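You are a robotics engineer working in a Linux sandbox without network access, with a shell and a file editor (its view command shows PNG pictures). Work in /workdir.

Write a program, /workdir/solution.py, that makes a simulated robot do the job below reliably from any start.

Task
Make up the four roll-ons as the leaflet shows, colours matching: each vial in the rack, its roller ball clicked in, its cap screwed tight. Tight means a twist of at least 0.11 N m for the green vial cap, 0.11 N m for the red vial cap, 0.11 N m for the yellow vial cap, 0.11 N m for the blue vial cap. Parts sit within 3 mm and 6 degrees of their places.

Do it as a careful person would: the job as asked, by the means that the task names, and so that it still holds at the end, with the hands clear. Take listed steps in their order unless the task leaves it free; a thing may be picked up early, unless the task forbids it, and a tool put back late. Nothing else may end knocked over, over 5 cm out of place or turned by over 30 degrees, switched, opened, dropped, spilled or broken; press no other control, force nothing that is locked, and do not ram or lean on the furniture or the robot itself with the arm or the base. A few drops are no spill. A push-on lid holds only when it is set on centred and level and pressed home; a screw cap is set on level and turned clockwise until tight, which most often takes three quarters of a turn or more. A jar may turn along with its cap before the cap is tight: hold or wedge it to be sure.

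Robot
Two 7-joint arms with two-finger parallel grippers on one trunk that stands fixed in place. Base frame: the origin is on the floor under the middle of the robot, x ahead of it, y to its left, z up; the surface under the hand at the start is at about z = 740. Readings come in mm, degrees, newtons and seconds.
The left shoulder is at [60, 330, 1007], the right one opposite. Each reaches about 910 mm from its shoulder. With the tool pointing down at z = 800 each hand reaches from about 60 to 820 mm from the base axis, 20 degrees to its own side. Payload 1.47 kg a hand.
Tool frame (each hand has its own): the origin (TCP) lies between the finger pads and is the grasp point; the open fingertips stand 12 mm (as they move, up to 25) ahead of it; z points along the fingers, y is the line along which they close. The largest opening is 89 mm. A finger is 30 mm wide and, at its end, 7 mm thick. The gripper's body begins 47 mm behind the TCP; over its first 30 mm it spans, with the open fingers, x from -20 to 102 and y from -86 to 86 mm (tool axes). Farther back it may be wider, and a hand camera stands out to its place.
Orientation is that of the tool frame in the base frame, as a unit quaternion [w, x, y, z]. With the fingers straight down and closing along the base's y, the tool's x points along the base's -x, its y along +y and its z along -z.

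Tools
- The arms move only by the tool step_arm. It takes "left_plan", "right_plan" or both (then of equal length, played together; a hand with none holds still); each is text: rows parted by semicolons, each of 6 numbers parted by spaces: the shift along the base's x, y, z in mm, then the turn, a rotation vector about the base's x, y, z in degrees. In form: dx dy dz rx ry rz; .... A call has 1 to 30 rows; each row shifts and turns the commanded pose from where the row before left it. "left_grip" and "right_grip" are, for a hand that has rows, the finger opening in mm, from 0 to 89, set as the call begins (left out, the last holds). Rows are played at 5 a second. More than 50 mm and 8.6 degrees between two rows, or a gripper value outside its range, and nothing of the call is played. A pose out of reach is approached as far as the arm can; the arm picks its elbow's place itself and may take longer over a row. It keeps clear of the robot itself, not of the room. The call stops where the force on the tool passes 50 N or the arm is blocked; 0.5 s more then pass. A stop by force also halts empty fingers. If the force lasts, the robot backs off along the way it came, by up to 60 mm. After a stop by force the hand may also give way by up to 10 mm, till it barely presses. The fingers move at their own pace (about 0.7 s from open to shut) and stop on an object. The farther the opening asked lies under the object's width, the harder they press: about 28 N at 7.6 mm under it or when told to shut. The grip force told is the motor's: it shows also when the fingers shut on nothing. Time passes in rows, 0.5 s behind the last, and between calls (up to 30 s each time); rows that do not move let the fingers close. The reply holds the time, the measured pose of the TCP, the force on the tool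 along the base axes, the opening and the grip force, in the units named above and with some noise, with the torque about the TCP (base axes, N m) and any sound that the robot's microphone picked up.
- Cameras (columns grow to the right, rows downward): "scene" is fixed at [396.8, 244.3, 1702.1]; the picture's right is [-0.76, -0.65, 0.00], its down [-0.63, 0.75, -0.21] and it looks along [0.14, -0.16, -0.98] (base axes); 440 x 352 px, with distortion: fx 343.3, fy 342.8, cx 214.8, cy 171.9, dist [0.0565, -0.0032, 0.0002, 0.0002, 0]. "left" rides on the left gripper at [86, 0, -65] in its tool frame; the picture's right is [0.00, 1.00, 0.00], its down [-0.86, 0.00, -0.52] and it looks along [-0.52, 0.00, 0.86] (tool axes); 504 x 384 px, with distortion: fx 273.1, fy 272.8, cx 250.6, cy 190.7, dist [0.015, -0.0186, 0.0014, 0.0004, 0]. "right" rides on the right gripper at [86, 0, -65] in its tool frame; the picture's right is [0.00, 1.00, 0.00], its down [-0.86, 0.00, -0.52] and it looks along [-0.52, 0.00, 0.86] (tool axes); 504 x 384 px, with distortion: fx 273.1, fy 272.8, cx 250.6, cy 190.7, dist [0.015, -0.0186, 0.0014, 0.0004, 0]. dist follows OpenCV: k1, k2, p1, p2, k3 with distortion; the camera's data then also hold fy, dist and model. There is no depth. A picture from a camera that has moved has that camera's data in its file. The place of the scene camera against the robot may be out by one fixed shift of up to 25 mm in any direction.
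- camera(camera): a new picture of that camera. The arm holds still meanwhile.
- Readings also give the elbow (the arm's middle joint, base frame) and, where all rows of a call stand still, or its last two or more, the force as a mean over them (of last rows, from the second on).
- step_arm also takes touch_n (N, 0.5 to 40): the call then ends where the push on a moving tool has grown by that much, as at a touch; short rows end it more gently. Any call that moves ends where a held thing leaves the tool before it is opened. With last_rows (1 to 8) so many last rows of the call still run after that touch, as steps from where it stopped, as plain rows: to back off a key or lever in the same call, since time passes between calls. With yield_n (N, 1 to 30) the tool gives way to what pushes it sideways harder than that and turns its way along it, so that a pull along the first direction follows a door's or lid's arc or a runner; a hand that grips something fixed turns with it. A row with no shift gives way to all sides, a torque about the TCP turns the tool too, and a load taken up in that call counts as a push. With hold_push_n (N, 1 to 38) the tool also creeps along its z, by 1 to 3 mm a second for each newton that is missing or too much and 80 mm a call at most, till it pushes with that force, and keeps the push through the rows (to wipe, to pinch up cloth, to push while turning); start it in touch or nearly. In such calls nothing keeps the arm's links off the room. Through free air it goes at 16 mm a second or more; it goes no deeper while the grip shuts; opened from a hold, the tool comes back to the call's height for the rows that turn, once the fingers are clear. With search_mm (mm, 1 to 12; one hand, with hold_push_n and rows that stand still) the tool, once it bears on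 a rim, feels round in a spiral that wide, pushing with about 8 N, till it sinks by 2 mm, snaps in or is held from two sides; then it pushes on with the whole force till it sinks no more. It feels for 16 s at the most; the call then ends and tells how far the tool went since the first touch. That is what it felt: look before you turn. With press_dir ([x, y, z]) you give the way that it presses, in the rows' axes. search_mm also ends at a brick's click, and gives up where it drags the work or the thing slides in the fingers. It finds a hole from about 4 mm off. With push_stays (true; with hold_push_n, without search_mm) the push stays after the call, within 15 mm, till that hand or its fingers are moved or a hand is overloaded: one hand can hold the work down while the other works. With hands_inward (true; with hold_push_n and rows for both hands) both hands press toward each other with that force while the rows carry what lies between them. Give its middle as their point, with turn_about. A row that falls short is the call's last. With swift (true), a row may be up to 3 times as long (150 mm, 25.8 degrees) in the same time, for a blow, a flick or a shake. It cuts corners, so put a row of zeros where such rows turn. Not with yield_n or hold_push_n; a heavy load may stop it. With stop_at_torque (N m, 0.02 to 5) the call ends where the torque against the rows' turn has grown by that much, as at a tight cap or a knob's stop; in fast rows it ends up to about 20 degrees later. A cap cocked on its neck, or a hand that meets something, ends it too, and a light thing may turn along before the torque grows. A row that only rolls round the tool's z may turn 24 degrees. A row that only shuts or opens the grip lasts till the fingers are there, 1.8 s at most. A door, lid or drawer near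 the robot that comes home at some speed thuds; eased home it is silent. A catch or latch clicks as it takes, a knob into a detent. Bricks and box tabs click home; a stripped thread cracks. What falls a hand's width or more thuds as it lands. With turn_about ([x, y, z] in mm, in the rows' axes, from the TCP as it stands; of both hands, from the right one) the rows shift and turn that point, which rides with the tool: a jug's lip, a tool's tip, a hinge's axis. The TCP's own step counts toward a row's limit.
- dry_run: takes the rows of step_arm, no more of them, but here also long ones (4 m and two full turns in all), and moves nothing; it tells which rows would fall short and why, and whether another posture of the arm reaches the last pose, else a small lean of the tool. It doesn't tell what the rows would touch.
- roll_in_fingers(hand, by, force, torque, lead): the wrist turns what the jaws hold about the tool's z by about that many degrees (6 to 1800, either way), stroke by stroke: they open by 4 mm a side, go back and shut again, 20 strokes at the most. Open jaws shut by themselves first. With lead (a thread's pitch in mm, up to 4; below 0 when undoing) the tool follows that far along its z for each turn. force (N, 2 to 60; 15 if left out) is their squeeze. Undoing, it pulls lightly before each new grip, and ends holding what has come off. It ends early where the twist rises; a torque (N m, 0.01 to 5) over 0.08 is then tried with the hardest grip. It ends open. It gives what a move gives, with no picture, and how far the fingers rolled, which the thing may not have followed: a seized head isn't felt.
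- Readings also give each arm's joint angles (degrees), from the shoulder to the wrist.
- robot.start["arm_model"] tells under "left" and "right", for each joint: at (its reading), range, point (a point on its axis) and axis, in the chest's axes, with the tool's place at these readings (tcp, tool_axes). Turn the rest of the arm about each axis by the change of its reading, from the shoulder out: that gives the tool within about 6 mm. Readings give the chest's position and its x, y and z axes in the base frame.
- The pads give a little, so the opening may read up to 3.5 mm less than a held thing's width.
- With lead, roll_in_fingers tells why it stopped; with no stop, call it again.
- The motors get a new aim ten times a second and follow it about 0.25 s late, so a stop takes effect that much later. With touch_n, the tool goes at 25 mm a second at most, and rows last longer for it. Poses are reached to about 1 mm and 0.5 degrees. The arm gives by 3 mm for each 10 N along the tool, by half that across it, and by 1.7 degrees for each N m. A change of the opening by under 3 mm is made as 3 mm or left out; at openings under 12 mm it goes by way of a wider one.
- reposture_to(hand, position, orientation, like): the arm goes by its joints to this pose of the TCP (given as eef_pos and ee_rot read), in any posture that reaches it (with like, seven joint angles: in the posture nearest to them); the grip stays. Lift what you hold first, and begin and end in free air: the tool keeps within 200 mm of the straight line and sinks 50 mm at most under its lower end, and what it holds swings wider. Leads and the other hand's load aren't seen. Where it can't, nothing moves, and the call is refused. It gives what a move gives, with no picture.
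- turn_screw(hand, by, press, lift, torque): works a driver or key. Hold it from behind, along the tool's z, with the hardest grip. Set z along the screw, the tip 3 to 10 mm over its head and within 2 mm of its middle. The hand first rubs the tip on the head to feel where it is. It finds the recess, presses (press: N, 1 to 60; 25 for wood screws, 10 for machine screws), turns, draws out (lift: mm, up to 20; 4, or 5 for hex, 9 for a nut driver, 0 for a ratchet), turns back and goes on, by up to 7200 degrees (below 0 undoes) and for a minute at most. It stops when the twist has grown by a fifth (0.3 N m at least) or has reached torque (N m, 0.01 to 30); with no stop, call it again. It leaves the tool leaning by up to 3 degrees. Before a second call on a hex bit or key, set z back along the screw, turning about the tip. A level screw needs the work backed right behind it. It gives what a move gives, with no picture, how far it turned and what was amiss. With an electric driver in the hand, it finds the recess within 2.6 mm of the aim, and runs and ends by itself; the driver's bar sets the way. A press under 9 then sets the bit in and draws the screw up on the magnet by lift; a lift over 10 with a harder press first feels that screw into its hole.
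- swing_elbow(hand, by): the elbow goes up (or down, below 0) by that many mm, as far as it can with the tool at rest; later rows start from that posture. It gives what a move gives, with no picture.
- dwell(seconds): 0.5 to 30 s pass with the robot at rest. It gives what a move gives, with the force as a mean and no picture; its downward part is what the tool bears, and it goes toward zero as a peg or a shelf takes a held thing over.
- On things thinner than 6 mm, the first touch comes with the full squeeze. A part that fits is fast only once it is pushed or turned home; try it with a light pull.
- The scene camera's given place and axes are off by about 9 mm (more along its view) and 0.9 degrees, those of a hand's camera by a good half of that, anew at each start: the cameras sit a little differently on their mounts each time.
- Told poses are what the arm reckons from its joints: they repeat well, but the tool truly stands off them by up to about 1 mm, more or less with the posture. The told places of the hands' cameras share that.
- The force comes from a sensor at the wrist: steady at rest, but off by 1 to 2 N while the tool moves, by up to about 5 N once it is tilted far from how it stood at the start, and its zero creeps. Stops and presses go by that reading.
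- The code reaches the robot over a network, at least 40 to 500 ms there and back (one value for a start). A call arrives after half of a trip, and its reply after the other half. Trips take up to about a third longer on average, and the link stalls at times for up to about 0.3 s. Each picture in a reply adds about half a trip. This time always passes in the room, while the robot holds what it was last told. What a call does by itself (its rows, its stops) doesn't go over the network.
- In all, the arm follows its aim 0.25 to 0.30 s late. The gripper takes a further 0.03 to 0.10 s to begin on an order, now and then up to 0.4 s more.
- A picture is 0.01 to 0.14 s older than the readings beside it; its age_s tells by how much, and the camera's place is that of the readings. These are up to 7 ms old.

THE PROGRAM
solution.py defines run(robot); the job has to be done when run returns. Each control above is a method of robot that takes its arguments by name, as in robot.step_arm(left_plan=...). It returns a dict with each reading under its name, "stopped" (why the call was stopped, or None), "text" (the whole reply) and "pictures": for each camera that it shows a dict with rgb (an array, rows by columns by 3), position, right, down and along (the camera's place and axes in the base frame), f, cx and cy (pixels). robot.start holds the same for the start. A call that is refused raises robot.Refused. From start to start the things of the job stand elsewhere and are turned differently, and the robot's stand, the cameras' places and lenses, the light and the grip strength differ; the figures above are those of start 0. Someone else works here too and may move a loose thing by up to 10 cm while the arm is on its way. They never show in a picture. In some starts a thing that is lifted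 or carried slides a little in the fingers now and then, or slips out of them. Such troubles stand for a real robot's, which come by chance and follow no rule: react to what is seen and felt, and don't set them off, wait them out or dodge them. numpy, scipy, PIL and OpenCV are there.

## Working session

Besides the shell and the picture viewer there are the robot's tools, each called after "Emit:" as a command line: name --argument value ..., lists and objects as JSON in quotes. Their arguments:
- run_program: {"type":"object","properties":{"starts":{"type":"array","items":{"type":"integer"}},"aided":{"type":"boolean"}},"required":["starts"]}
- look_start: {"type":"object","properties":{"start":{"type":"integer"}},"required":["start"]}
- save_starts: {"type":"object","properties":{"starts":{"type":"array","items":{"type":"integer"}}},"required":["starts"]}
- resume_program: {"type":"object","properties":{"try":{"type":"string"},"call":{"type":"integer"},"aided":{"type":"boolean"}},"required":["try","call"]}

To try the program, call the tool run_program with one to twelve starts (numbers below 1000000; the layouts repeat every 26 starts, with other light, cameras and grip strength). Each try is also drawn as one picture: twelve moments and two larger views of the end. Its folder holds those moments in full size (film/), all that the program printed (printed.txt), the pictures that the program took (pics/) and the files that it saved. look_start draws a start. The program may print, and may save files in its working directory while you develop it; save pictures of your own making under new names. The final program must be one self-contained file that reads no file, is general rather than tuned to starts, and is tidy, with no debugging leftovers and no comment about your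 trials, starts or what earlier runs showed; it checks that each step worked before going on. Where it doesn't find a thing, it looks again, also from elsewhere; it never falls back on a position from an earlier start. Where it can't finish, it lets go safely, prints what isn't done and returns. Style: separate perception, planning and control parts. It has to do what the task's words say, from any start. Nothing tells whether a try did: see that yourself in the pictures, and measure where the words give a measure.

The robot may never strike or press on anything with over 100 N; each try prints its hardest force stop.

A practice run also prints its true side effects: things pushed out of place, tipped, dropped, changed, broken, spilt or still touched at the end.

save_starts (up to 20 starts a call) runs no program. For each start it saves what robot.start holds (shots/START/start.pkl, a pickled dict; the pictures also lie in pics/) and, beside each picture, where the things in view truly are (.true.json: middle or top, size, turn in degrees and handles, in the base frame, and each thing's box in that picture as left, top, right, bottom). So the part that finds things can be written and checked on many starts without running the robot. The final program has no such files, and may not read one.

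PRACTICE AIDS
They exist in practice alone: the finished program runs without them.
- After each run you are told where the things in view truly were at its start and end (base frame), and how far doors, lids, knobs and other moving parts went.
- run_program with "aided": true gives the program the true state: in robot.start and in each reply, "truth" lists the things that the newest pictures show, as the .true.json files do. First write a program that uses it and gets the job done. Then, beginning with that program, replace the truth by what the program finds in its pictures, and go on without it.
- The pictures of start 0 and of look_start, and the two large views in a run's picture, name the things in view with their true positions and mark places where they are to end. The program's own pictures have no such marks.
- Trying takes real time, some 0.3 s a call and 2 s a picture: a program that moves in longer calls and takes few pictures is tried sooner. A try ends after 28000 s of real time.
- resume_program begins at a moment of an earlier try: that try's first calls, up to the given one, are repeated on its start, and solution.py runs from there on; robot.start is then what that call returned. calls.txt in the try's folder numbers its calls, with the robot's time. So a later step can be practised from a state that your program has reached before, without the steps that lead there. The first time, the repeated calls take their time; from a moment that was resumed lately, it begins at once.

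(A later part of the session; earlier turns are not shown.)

```bash
cd /workdir && ls . src tmp && wc -l src/*.py
```

```text
.:
build.sh
data
pics
runs
shots
solution.py
src
start0
tmp
two.sh
xb.sh

src:
a_geometry.py
b_models.py
c_vision.py
d_fixtures.py
e_parts.py
f_arm.py
g_world.py
h_motion.py
i_transfer.py
j_control.py
k_job.py

tmp:
a.png
b.png
base.py
cal.pkl
cal0.pkl
cal0.py
cal1.py
cal2.pkl
cal2.py
col.py
det.py
det0.pkl
det1.pkl
dev.py
f.py
f2.py
fake.py
ins.py
ins0.pkl
ins1.pkl
kin.py
logwrap.py
m.py
mont.py
o0
o1
pl.py
rp.py
s0_left.png
s0_right.png
s0_scene.png
scene_0.png
scene_12.png
scene_24.png
shape.py
t.py
t2.py
tab.py
vl.py
worlds0.pkl
worlds1.pkl
x.py
xb.py
  109 src/a_geometry.py
  142 src/b_models.py
  128 src/c_vision.py
  189 src/d_fixtures.py
  276 src/e_parts.py
  113 src/f_arm.py
  113 src/g_world.py
  144 src/h_motion.py
  248 src/i_transfer.py
   98 src/j_control.py
   77 src/k_job.py
 1637 total
```

```bash
cd /workdir && cat src/a_geometry.py src/b_models.py
```

```text
"""Makes up the four roll-ons: vials into the rack, roller balls clicked in, caps screwed tight.

Lengths are in mm, angles in degrees, forces in N. A pose is a 4 x 4 matrix, in the robot's base
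frame unless its name says otherwise. A part's frame has its origin in the middle of its lower end
(as it stands in the finished roll-on) and its z along its axis.
"""
import functools
import itertools
from dataclasses import dataclass, replace

import cv2
import numpy as np
from scipy.ndimage import map_coordinates
from scipy.optimize import minimize
from scipy.spatial.transform import Rotation


# ======================================================================================
# Geometry
# ======================================================================================

X, Y, Z = np.eye(3)


def unit(v):
    v = np.asarray(v, float)
    return v / np.maximum(np.linalg.norm(v, axis=-1, keepdims=True), 1e-12)


def pose_of(axes=None, origin=(0, 0, 0)):
    pose = np.eye(4)
    if axes is not None:
        pose[:3, :3] = axes
    pose[:3, 3] = origin
    return pose


def shift(vector):
    return pose_of(origin=vector)


def turn(rotation_vector, about=(0, 0, 0)):
    axes = cv2.Rodrigues(np.radians(np.asarray(rotation_vector, float)))[0]
    return pose_of(axes, about - axes @ about)


def twist(values):
    """Pose from a shift and a rotation vector, six numbers in all."""
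    return shift(values[:3]) @ turn(values[3:6])


def inverse(pose):
    return pose_of(pose[:3, :3].T, -pose[:3, :3].T @ pose[:3, 3])


def apply(pose, points):
    return np.asarray(points, float) @ pose[:3, :3].T + pose[:3, 3]


def apply_each(poses, points):
    """The points as each of several poses places them."""
    poses = np.asarray(poses)
    return points @ np.swapaxes(poses[..., :3, :3], -1, -2) + poses[..., None, :3, 3]


def rotation_between(start, end):
    """Rotation vector, in the base axes, that turns one pose's axes into another's."""
    return Rotation.from_matrix(end[:3, :3] @ start[:3, :3].T).as_rotvec(degrees=True)


def angle_between(a, b):
    return np.degrees(np.arccos(np.clip(np.sum(unit(a) * unit(b), axis=-1), -1, 1)))


def distance(a, b):
    return float(np.linalg.norm(np.asarray(a) - b))


def heading_of(vector):
    return np.degrees(np.arctan2(vector[1], vector[0]))


def level(heading):
    return np.array([np.cos(np.radians(heading)), np.sin(np.radians(heading)), 0.0])


def frame(z_axis, y_hint, origin=(0, 0, 0)):
    z_axis = unit(z_axis)
    x_axis = unit(np.cross(y_hint, z_axis))
    return pose_of(np.column_stack([x_axis, np.cross(z_axis, x_axis), z_axis]), origin)


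def hand_pose(origin, yaw=0.0, pitch=0.0):
    """Tool pointing down; yaw 0 has the camera toward the robot, a positive pitch raises it."""
    return shift(origin) @ turn(yaw * Z) @ turn((180 + pitch) * Y)


def ramp(x, zero, one):
    return np.clip((x - zero) / (one - zero), 0, 1)


def wrap(angles):
    return (angles + 180) % 360 - 180


def between(start, end, share):
    """The pose that lies this share of the way along a straight move."""
    return (shift(share * (end[:3, 3] - start[:3, 3]))
            @ turn(share * rotation_between(start, end), start[:3, 3]) @ start)


# ======================================================================================
# What is known of the kit and of the gripper
# ======================================================================================

HANDS = ("left", "right")
COLOURS = ("green", "red", "yellow", "blue")        # in the order of the rack's pockets

TABLE_Z = 740.0
BOARD_SIZE = np.array([260.0, 580.0, 8.0])          # its frame lies in the middle of its top
BOARD_Z = TABLE_Z + BOARD_SIZE[2]
SOCKETS = [(85.0, y, 5.0) for y in (-75.0, -25.0, 25.0, 75.0)]      # low rings on the board
LEAFLET_WIDTH, LEAFLET_SLOPE, LEAFLET_LEAN = 420.0, 297.0, 27.0     # frame: middle of its foot
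RACK_SIZE = np.array([210.0, 80.0, 34.0])           # its frame lies in the middle of its top
POCKET_X = dict(zip(COLOURS, (-75.0, -25.0, 25.0, 75.0)))
POCKET_Y, POCKET_DEPTH = 10.0, 23.0
LABEL_Y, LABEL_SIZE = -24.0, (44.0, 22.0)

PAINT, GLASS, WHITE, PLAIN = 1, 2, 3, 0             # what a surface of a part looks like


@dataclass(frozen=True)
class Segment:
    """A slice of a part along its axis: round, or square with the radius as half its side."""
    low: float
    high: float
    radius: float
    look: int
    square: bool = False
    top_radius: float = None

    def outline(self):
        angles = np.radians(np.arange(45, 405, 90 if self.square else 15))
        ring = np.column_stack([np.cos(angles), np.sin(angles)]) * (2 ** 0.5 if self.square else 1)
        ends = ((self.radius, self.low), (self.top_radius or self.radius, self.high))
        return np.vstack([np.column_stack([r * ring, np.full(len(ring), z)]) for r, z in ends])


@dataclass(frozen=True)
class Kind:
    name: str
    length: float
    radius: float
    painted_middle: float
    seat_height: float      # of its lower end above the vial's foot, when it is home
    segments: tuple
    hold: tuple = None      # the stretch of its axis that the pads can hold
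    lowest_pad: float = 0   # how far down a pad may reach if the part is to go home in that grasp
    firm_length: float = 0  # so much of the stretch between the pads makes a firm grasp

    @property
    def width(self):
        return 2 * self.radius

    @property
    def square(self):
        return self.segments[0].square

    @property
    def painted_area(self):
        return sum(2 * s.radius * (s.high - s.low) for s in self.segments if s.look == PAINT)

    @property
    def bulk(self):
        """Low end, high end, radius and squareness of each stretch of one thickness."""
        groups = itertools.groupby(self.segments, lambda segment: (segment.radius, segment.square))
        return [(same[0].low, same[-1].high, *shape) for shape, group in groups for same in [list(group)]]

    @property
    def spheres(self):
        """Spheres along the axis that fill the part: rows of x, y, z and radius."""
        heights = np.linspace(self.radius, self.length - self.radius, 5)
        return np.array([(0, 0, z, self.radius) for z in heights])


VIAL = Kind("vial", 72.0, 12.0, 33.5, 0.0, (
    Segment(0, 14, 12, GLASS, True), Segment(14, 53, 12, PAINT, True),
    Segment(53, 57, 12, GLASS, True), Segment(57, 72, 8.5, GLASS)), (0, 57), 30.0, 20.0)
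ROLLER = Kind("roller ball", 24.0, 7.5, 14.0, 63.5, (
    Segment(0, 9, 5, WHITE), Segment(9, 19, 7.5, PAINT), Segment(19, 23.5, 5.5, PLAIN, top_radius=3.5)),
    (9, 19), 11.5, 6.0)
CAP = Kind("cap", 35.0, 12.0, 17.5, 58.0, (
    Segment(0, 33, 12, PAINT), Segment(33, 35, 12, PAINT, top_radius=10.5)), (0, 33), 5.0, 22.0)
KINDS = (VIAL, ROLLER, CAP)


@functools.cache
def roll_on(top):
    """What shows above the rack of a roll-on that is made up as far as one kind of part."""
    covered = {VIAL: VIAL.length, ROLLER: VIAL.length, CAP: CAP.seat_height}[top]
    segments = [replace(s, low=max(s.low, POCKET_DEPTH)) for s in VIAL.segments if POCKET_DEPTH < s.high <= covered]
    segments += [replace(s, low=s.low + top.seat_height, high=s.high + top.seat_height)
                 for s in top.segments if top is not VIAL and s.look != WHITE]
    return Kind("roll-on", VIAL.length, VIAL.radius, 55.0, 0.0, tuple(segments))


OPEN = 89.0
PAD_HALF_WIDTH = 15.0
CAMERA_MOUNT = frame((-0.5173, 0, 0.8558), (-0.8558, 0, -0.5173), (86.26, 0, -64.65))


def fingertip(gap):
    """How far the fingertips stand ahead of the TCP at this opening."""
    return float(np.interp(gap, (0, 15, 24, 30, 40, 55, 70, 89),
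                           (24.6, 25.5, 25.4, 25.1, 24.3, 22.4, 19.1, 12.6)))


@functools.cache
def gripper_spheres(gap, coarse=False):
    """Spheres that cover the gripper at an opening: rows of x, y, z and radius, in its frame."""
    tip, half = fingertip(gap), gap / 2
    knuckle = np.array([0, half + 10, tip - 50, 18])
    joint = np.array([0, np.interp(gap, (0, 24, 50, 89), (38, 50, 61, 73)),
                      np.interp(gap, (0, 24, 50, 89), (-43, -47, -52, -68)), 20])
    side = [knuckle, joint, (knuckle + joint) / 2, (0, 12, -71, 27), (0, 36, -71, 27),
            (0, 14, -100, 33), (0, 28, -100, 33), (0, 14, -130, 40), (-46, 15, -102, 26)]
    if coarse:
        side += [(x, half + 4, tip - back, 10) for x in (-8, 8) for back in (8, 26)]
    else:
        side += [(x, half + 3.5, tip - back, 3.5) for x in np.linspace(-12.5, 12.5, 7)
                 for back in (3.5, 7.5, 12, 18, 25, 33)]
        side += [(x, half + 7, tip - back, 6.5) for x in (-5, 5) for back in (16, 23, 30, 37)]
    side = np.array(side, float)
    return np.vstack([side, side * (1, -1, 1, 1), (93, 0, -83, 32), (55, 0, -105, 18)])


@dataclass(eq=False)
class Part:
    kind: Kind
    colour: str
    pose: np.ndarray = None         # None while it is not known
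    seated: bool = False            # in its pocket or on its vial
    fast: bool = False              # clicked in or screwed tight
    done: bool = False              # seen to be in its place

    def __str__(self):
        return f"{self.colour} {self.kind.name}"

    @property
    def middle(self):
        return apply(self.pose, self.kind.length / 2 * Z)
```

```bash
cd /workdir && cat src/c_vision.py src/d_fixtures.py
```

```text
# ======================================================================================
# Perception: pictures
# ======================================================================================

def blur(image, sigma):
    return cv2.GaussianBlur(image, (0, 0), sigma)


def disc(radius):
    return cv2.getStructuringElement(cv2.MORPH_ELLIPSE, (2 * int(radius) + 1,) * 2)


def sample(image, pixels):
    """Bilinear values of an image at (column, row) places; channels, if any, come last."""
    where = [pixels[..., 1], pixels[..., 0]]
    if image.ndim == 2:
        return map_coordinates(image, where, order=1, mode="nearest")
    return np.stack([sample(image[..., c], pixels) for c in range(image.shape[2])], axis=-1)


def classify(rgb):
    """Masks of the four paints, of amber glass and of dark things."""
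    hue, saturation, value = cv2.split(cv2.cvtColor(blur(rgb, 0.6) / 255, cv2.COLOR_RGB2HSV))
    hue = (hue + 60) % 360 - 60

    def band(low, high, least_saturation, least_value=0.08):
        return (hue > low) & (hue < high) & (saturation > least_saturation) & (value > least_value)

    return {"green": band(76, 130, 0.36), "red": band(-20, 13, 0.52),
            "yellow": band(31, 52, 0.68, 0.12), "blue": band(190, 245, 0.22),
            "glass": band(13, 27, 0.55, 0.04), "dark": (value < 0.2) & (saturation < 0.6)}


def matte(rgb, mask):
    """A mask with its boundary made exact, by unmixing the colours on its two sides."""
    square = np.ones((3, 3), np.uint8)
    mask = mask.astype(np.uint8)
    inside = np.maximum(cv2.erode(mask, square), 0.02 * mask).astype(np.float32)
    outside = 1 - cv2.dilate(mask, square).astype(np.float32)
    front, back = (blur(rgb * w[..., None], 1.3) / (blur(w, 1.3)[..., None] + 1e-6)
                   for w in (inside, outside))
    contrast = front - back
    share = np.sum((rgb - back) * contrast, axis=2) / (np.sum(contrast ** 2, axis=2) + 1e-3)
    return np.where(inside == 1, 1, np.where(outside == 1, 0, np.clip(share, 0, 1)))


class View:
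    """A hand camera's picture, with the tool's pose and opening when it was taken."""

    def __init__(self, picture, hand, tool, gap, mounts):
        self.rgb = picture["rgb"].astype(np.float32)
        self.size = np.array(self.rgb.shape[1::-1])
        self.focal = np.array([picture["f"], picture.get("fy", picture["f"])])
        self.centre = np.array([picture["cx"], picture["cy"]])
        self.distortion = np.array(picture.get("dist", np.zeros(5)), float)
        self.hand, self.tool, self.gap, self.mounts = hand, tool, gap, mounts
        self.masks = classify(self.rgb)
        self.painted = np.any([self.masks[colour] for colour in COLOURS], axis=0)

    @property
    def camera(self):
        return self.tool @ self.mounts[self.hand]

    @property
    def eye(self):
        return self.camera[:3, 3]

    def project(self, points, camera=None):
        camera = self.camera if camera is None else camera
        local = (np.asarray(points, float) - camera[:3, 3]) @ camera[:3, :3]
        xy = np.clip(local[..., :2] / np.maximum(local[..., 2:], 1.0), -1.6, 1.6)
        x, y = xy[..., 0], xy[..., 1]
        k1, k2, p1, p2, k3 = self.distortion
        r2 = x * x + y * y
        bent = xy * (1 + r2 * (k1 + r2 * (k2 + r2 * k3)))[..., None]
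        bent[..., 0] += 2 * p1 * x * y + p2 * (r2 + 2 * x * x)
        bent[..., 1] += 2 * p2 * x * y + p1 * (r2 + 2 * y * y)
        return bent * self.focal + self.centre

    def rays(self, pixels):
        plain = (np.asarray(pixels, float).reshape(-1, 1, 2) - self.centre) / self.focal
        xy = cv2.undistortPoints(plain, np.eye(3), self.distortion)[:, 0] if len(plain) else np.zeros((0, 2))
        return unit(np.column_stack([xy, np.ones(len(xy))]) @ self.camera[:3, :3].T)

    def on_plane(self, pixels, height):
        rays = self.rays(pixels)
        return self.eye + rays * ((height - self.eye[2]) / np.minimum(rays[:, 2:], -1e-3))

    def blobs(self, colour, least_area, within=True):
        """The middle pixel of each patch of one paint."""
        mask = cv2.morphologyEx(np.uint8(self.masks[colour] & within), cv2.MORPH_CLOSE, np.ones((3, 3)))
        _, _, stats, middles = cv2.connectedComponentsWithStats(mask)
        return middles[1:][stats[1:, cv2.CC_STAT_AREA] >= least_area]

    def tone(self, name):
        """A picture that is high on the named surface and low on what surrounds it."""
        if name in COLOURS:
            return blur(np.float32(cv2.morphologyEx(
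                np.uint8(self.masks[name]), cv2.MORPH_CLOSE, np.ones((3, 3)))), 1.0)
        red, green, blue = cv2.split(np.log(blur(self.rgb, 1.0) + 4))
        return 5 * (green - red) if name == "board" else 3 * (blue - red)

    def scale_at(self, point):
        """Pixels for each mm at a point."""
        return self.focal[0] / max((point - self.eye) @ self.camera[:3, 2], 1.0)

    def contains(self, pixels, border=3):
        return np.all((pixels > border) & (pixels < self.size - 1 - border), axis=-1)

    def silhouette(self, solids, grow=0):
        """Mask of convex solids, each given by its corners."""
        mask = np.zeros(self.rgb.shape[:2], np.uint8)
        for corners in solids:
            if np.min((corners - self.eye) @ self.camera[:3, 2]) > 5:
                hull = cv2.convexHull(np.int32(self.project(corners) * 16))
                cv2.fillConvexPoly(mask, hull, 1, shift=4)
        return cv2.dilate(mask, np.ones((2 * grow + 1,) * 2, np.uint8)).astype(bool)

    def fingers(self, grow=2):
        """Mask of the hand's own fingers."""
        blocks = ((16, 0, 7.5, 0, 42), (11, 0, 14, 8, 42), (15, 0, 24, 38, 62))
        return self.silhouette([
            apply(self.tool, list(itertools.product(
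                (-half, half), side * (self.gap / 2 + np.array([inner, outer])),
                fingertip(self.gap) - np.array([front, back]))))
            for side in (-1, 1) for half, inner, outer, front, back in blocks], grow)


# ======================================================================================
# Perception: board, leaflet and rack, and the cameras' mounts, from straight edges
# ======================================================================================

@dataclass
class Border:
    """Points on the edges of one flat surface, in the frame of the thing that has it."""
    tone: str
    points: np.ndarray
    outward: np.ndarray
    along: np.ndarray


@dataclass(eq=False)
class Fixture:
    """A large thing's borders, and how stiffly a fit holds each of its six freedoms."""
    borders: list
    stiffness: tuple


def rectangle(tone, pose, size, spacing, sides=(X, -X, Y, -Y)):
    points, outward = [], []
    for side in sides:
        along, half = np.cross(Z, side), np.append(size[:2], 0) / 2
        reach = np.abs(along) @ half - 3
        for offset in np.linspace(-reach, reach, int(2 * reach / spacing) + 2):
            points.append(side * half + offset * along)
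            outward.append(side)
    axes = pose[:3, :3].T
    return Border(tone, apply(pose, points), outward @ axes, np.cross(Z, outward) @ axes)


LEAFLET_FACE = turn((LEAFLET_LEAN - 90) * Y) @ shift(LEAFLET_SLOPE / 2 * X)
LABELS = [rectangle(colour, shift((x, LABEL_Y, 0.4)), LABEL_SIZE, 4) for colour, x in POCKET_X.items()]
LYING_FLAT = (0.02, 0.02, 300, 300, 300, 0.05)
BOARD = Fixture([rectangle("board", np.eye(4), BOARD_SIZE, 12)], LYING_FLAT)
LEAFLET = Fixture([rectangle("paper", LEAFLET_FACE, (LEAFLET_SLOPE, LEAFLET_WIDTH), 16, (-X, Y, -Y))], LYING_FLAT)
RACK = Fixture(LABELS + [rectangle("stone", np.eye(4), RACK_SIZE, 9)], (0.02, 0.02, 0.1, 0.3, 0.3, 0.05))
MOUNT_STIFFNESS = (0.05, 0.05, 0.05, 0.3, 0.3, 0.3)


def look_up(image, pixels):
    columns, rows = np.moveaxis(np.int32(np.clip(pixels + 0.5, 0, np.array(image.shape[::-1]) - 1)), -1, 0)
    return image[rows, columns]


def contrasts(views, borders, poses, reach):
    """For each pose, how many points of the borders show their step in tone."""
    total = np.zeros(len(poses))
    for view, border in itertools.product(views, borders):
        tone = view.tone(border.tone)
        foreign = view.fingers(4) | (view.painted & (border.tone not in COLOURS))
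        step, valid = 0, True
        for sign in (1, -1):
            points = border.points - sign * reach * border.outward
            pixels = view.project(apply_each(poses, points))
            step = step + sign * look_up(tone, pixels)
            valid = valid & view.contains(pixels) & ~look_up(foreign, pixels)
        total += np.sum(np.clip(step, -0.7, 0.7) / 0.7 * valid, axis=1)
    return total


def flat_poses(around, xs, ys, turns):
    return np.array([around @ shift((x, y, 0)) @ spin for spin in (turn(t * Z) for t in turns)
                     for x in xs for y in ys])


def find_edges(view, pose, border, reach, hidden):
    """A border's points that show, with their pixels and the edge's normals in the picture."""
    points, outward = apply(pose, border.points), border.outward @ pose[:3, :3].T
    pixels = view.project(points)
    tangents = view.project(apply(pose, border.points + border.along)) - pixels
    normals = unit(tangents[:, ::-1] * (1, -1))
    normals *= np.sign(np.sum(normals * (view.project(points + outward) - pixels), axis=1))[:, None]
    far_side = np.sum((view.eye - points) * outward, axis=1) < 0
    fine = reach <= 2

    def profiles(image, offsets):
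        return sample(image, pixels[:, None] + offsets[..., None] * normals[:, None])

    if border.tone == "stone":
        found, valid = np.zeros(len(points)), far_side & fine
    else:
        offsets = np.arange(-reach, reach + 0.1, 0.5)
        falls = -np.gradient(profiles(view.tone(border.tone), offsets[None]), axis=1)
        falls *= np.exp(-0.5 * (offsets / reach) ** 2)
        found, valid = offsets[falls.argmax(axis=1)], falls.max(axis=1) > 0.04
    if fine:
        offsets = np.linspace(-2, 2, 17)
        for _ in range(3):
            colours = profiles(view.rgb, found[:, None] + offsets)
            step = colours[:, :1] - colours[:, -1:]
            inside = np.sum((colours - colours[:, -1:]) * step, axis=2) / (np.sum(step ** 2, axis=2) + 1e-6)
            found = found + np.clip(np.trapezoid(inside, offsets, axis=1) - 2, -1, 1)
        valid &= np.linalg.norm(step[:, 0], axis=1) > 0.2 * np.linalg.norm(colours[:, 0], axis=1)
        valid &= far_side | (border.tone != "board")        # a near edge merges with the side below it
    pixels = pixels + found[:, None] * normals
    valid &= view.contains(pixels, 4) & ~look_up(hidden, pixels) & ((points - view.eye) @ view.camera[:3, 2] > 40)
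    return border.points[valid], pixels[valid], normals[valid]


def fit_fixtures(views, poses, reaches, occluders=(), calibrate=False, seeds=None):
    """Poses of fixtures, drawn onto their edges in the views, and how many edge points agree.

    Edges are sought within each of the reaches (in pixels) in turn, at first around the seeds
    if there are any: poses that suit one view each. With calibrate, the mounts of the views'
    cameras are fitted too.
    """
    mounts = views[0].mounts
    first = {**poses, **(mounts if calibrate else {})}
    stiffness = np.concatenate([MOUNT_STIFFNESS if key in HANDS else key.stiffness for key in first])
    hidden = [view.fingers(3) | view.silhouette(occluders, 3) for view in views]

    def unpack(values):
        return {**mounts, **{key: first[key] @ twist(six) for key, six in zip(first, values.reshape(-1, 6))}}

    def misses(values):
        state = unpack(values)
        return np.concatenate([
            np.sum((view.project(apply(state[fixture], points), view.tool @ state[view.hand]) - pixels) * normals, axis=1)
            for fixture, view, (points, pixels, normals) in edges])

    values = np.zeros(len(stiffness))
    seeds = seeds or [poses] * len(views)
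    for reach in reaches:
        edges = [(fixture, view, [np.concatenate(column) for column in zip(*(
            find_edges(view, seed[fixture], border, reach, mask) for border in fixture.borders))])
            for fixture in poses for view, seed, mask in zip(views, seeds, hidden)]
        miss = misses(values)
        slopes = np.column_stack([misses(values + 0.01 * step) - miss for step in np.eye(len(values))]) / 0.01
        for scale in reach * np.array([2, 1, 0.5, 0.35, 0.25, 0.25]):
            weighted = slopes.T / (1 + (miss / scale) ** 2)
            values = values - np.linalg.solve(weighted @ slopes + np.diag(stiffness ** 2),
                                              weighted @ miss + stiffness ** 2 * values)
            miss = misses(values)
        state = unpack(values)
        mounts.update({hand: state[hand] for hand in HANDS})
        seeds = [state] * len(views)
    return {fixture: state[fixture] for fixture in poses}, int(np.sum(np.abs(miss) < 0.4 * reaches[-1]))


def fit_fixture(views, fixture, pose, reaches, occluders=()):
    poses, agreeing = fit_fixtures(views, {fixture: pose}, reaches, occluders)
    return poses[fixture], agreeing


def find_board(views):
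    poses = flat_poses(shift((630, 0, BOARD_Z)), range(-110, 111, 10), range(-260, 261, 10), range(-10, 11, 2))
    scores = contrasts(views, BOARD.borders, poses, 9)
    return fit_fixture(views, BOARD, poses[scores.argmax()], (8, 4))[0] if scores.max() > 35 else None


def find_leaflet(views, board):
    behind = board @ shift((BOARD_SIZE[0] / 2, 0, -BOARD_SIZE[2]))
    poses = flat_poses(behind, range(5, 80, 5), range(-130, 131, 5), range(-8, 9, 2))
    scores = contrasts(views, LEAFLET.borders, poses, 5)
    return fit_fixture(views, LEAFLET, poses[scores.argmax()], (8, 4, 3))[0] if scores.max() > 15 else None


def find_rack(views, board):
    """The rack's rough pose, from pairs of paint patches as far apart as its labels."""
    poses = []
    for view in views:
        seeds = [(POCKET_X[colour], view.on_plane(pixel, BOARD_Z + RACK_SIZE[2])[0])
                 for colour in COLOURS for pixel in view.blobs(colour, 40)]
        seeds = [seed for seed in seeds if apply(inverse(board), seed[1])[0] < BOARD_SIZE[0] / 2 + 15]
        for (x1, first), (x2, second) in itertools.combinations(seeds, 2):
            if x2 > x1 and abs(distance(first, second) / (x2 - x1) - 1) < 0.2:
                poses.append(shift((first + second) / 2) @ turn(heading_of(second - first) * Z)
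                             @ shift((-(x1 + x2) / 2, -LABEL_Y, 0)))
    if not poses:
        return None
    scores = np.max([contrasts([view], LABELS, np.array(poses), 4) for view in views], axis=0)
    return poses[scores.argmax()] if scores.max() > 0.4 * sum(len(label.points) for label in LABELS) else None


def calibrate(views, board):
    """Fits the cameras' mounts to views of rack and board; tells the poses of these two, or None."""
    found = [(view, {RACK: rack}) for view in views for rack in [find_rack([view], board)] if rack is not None]
    if any(sum(view.hand == hand for view, _ in found) < 3 for hand in HANDS):
        return None
    usable, seeds = map(list, zip(*found))
    typical = min(seeds, key=lambda a: sum(distance(a[RACK], b[RACK]) for b in seeds))
    poses = fit_fixtures(usable, typical, (6, 5), calibrate=True, seeds=seeds)[0]
    poses[BOARD] = fit_fixture(views, BOARD, board, (16, 8))[0]
    poses, agreeing = fit_fixtures(views, poses, (6, 4, 2, 2), calibrate=True)
    return poses if agreeing > 70 * len(usable) else None
```

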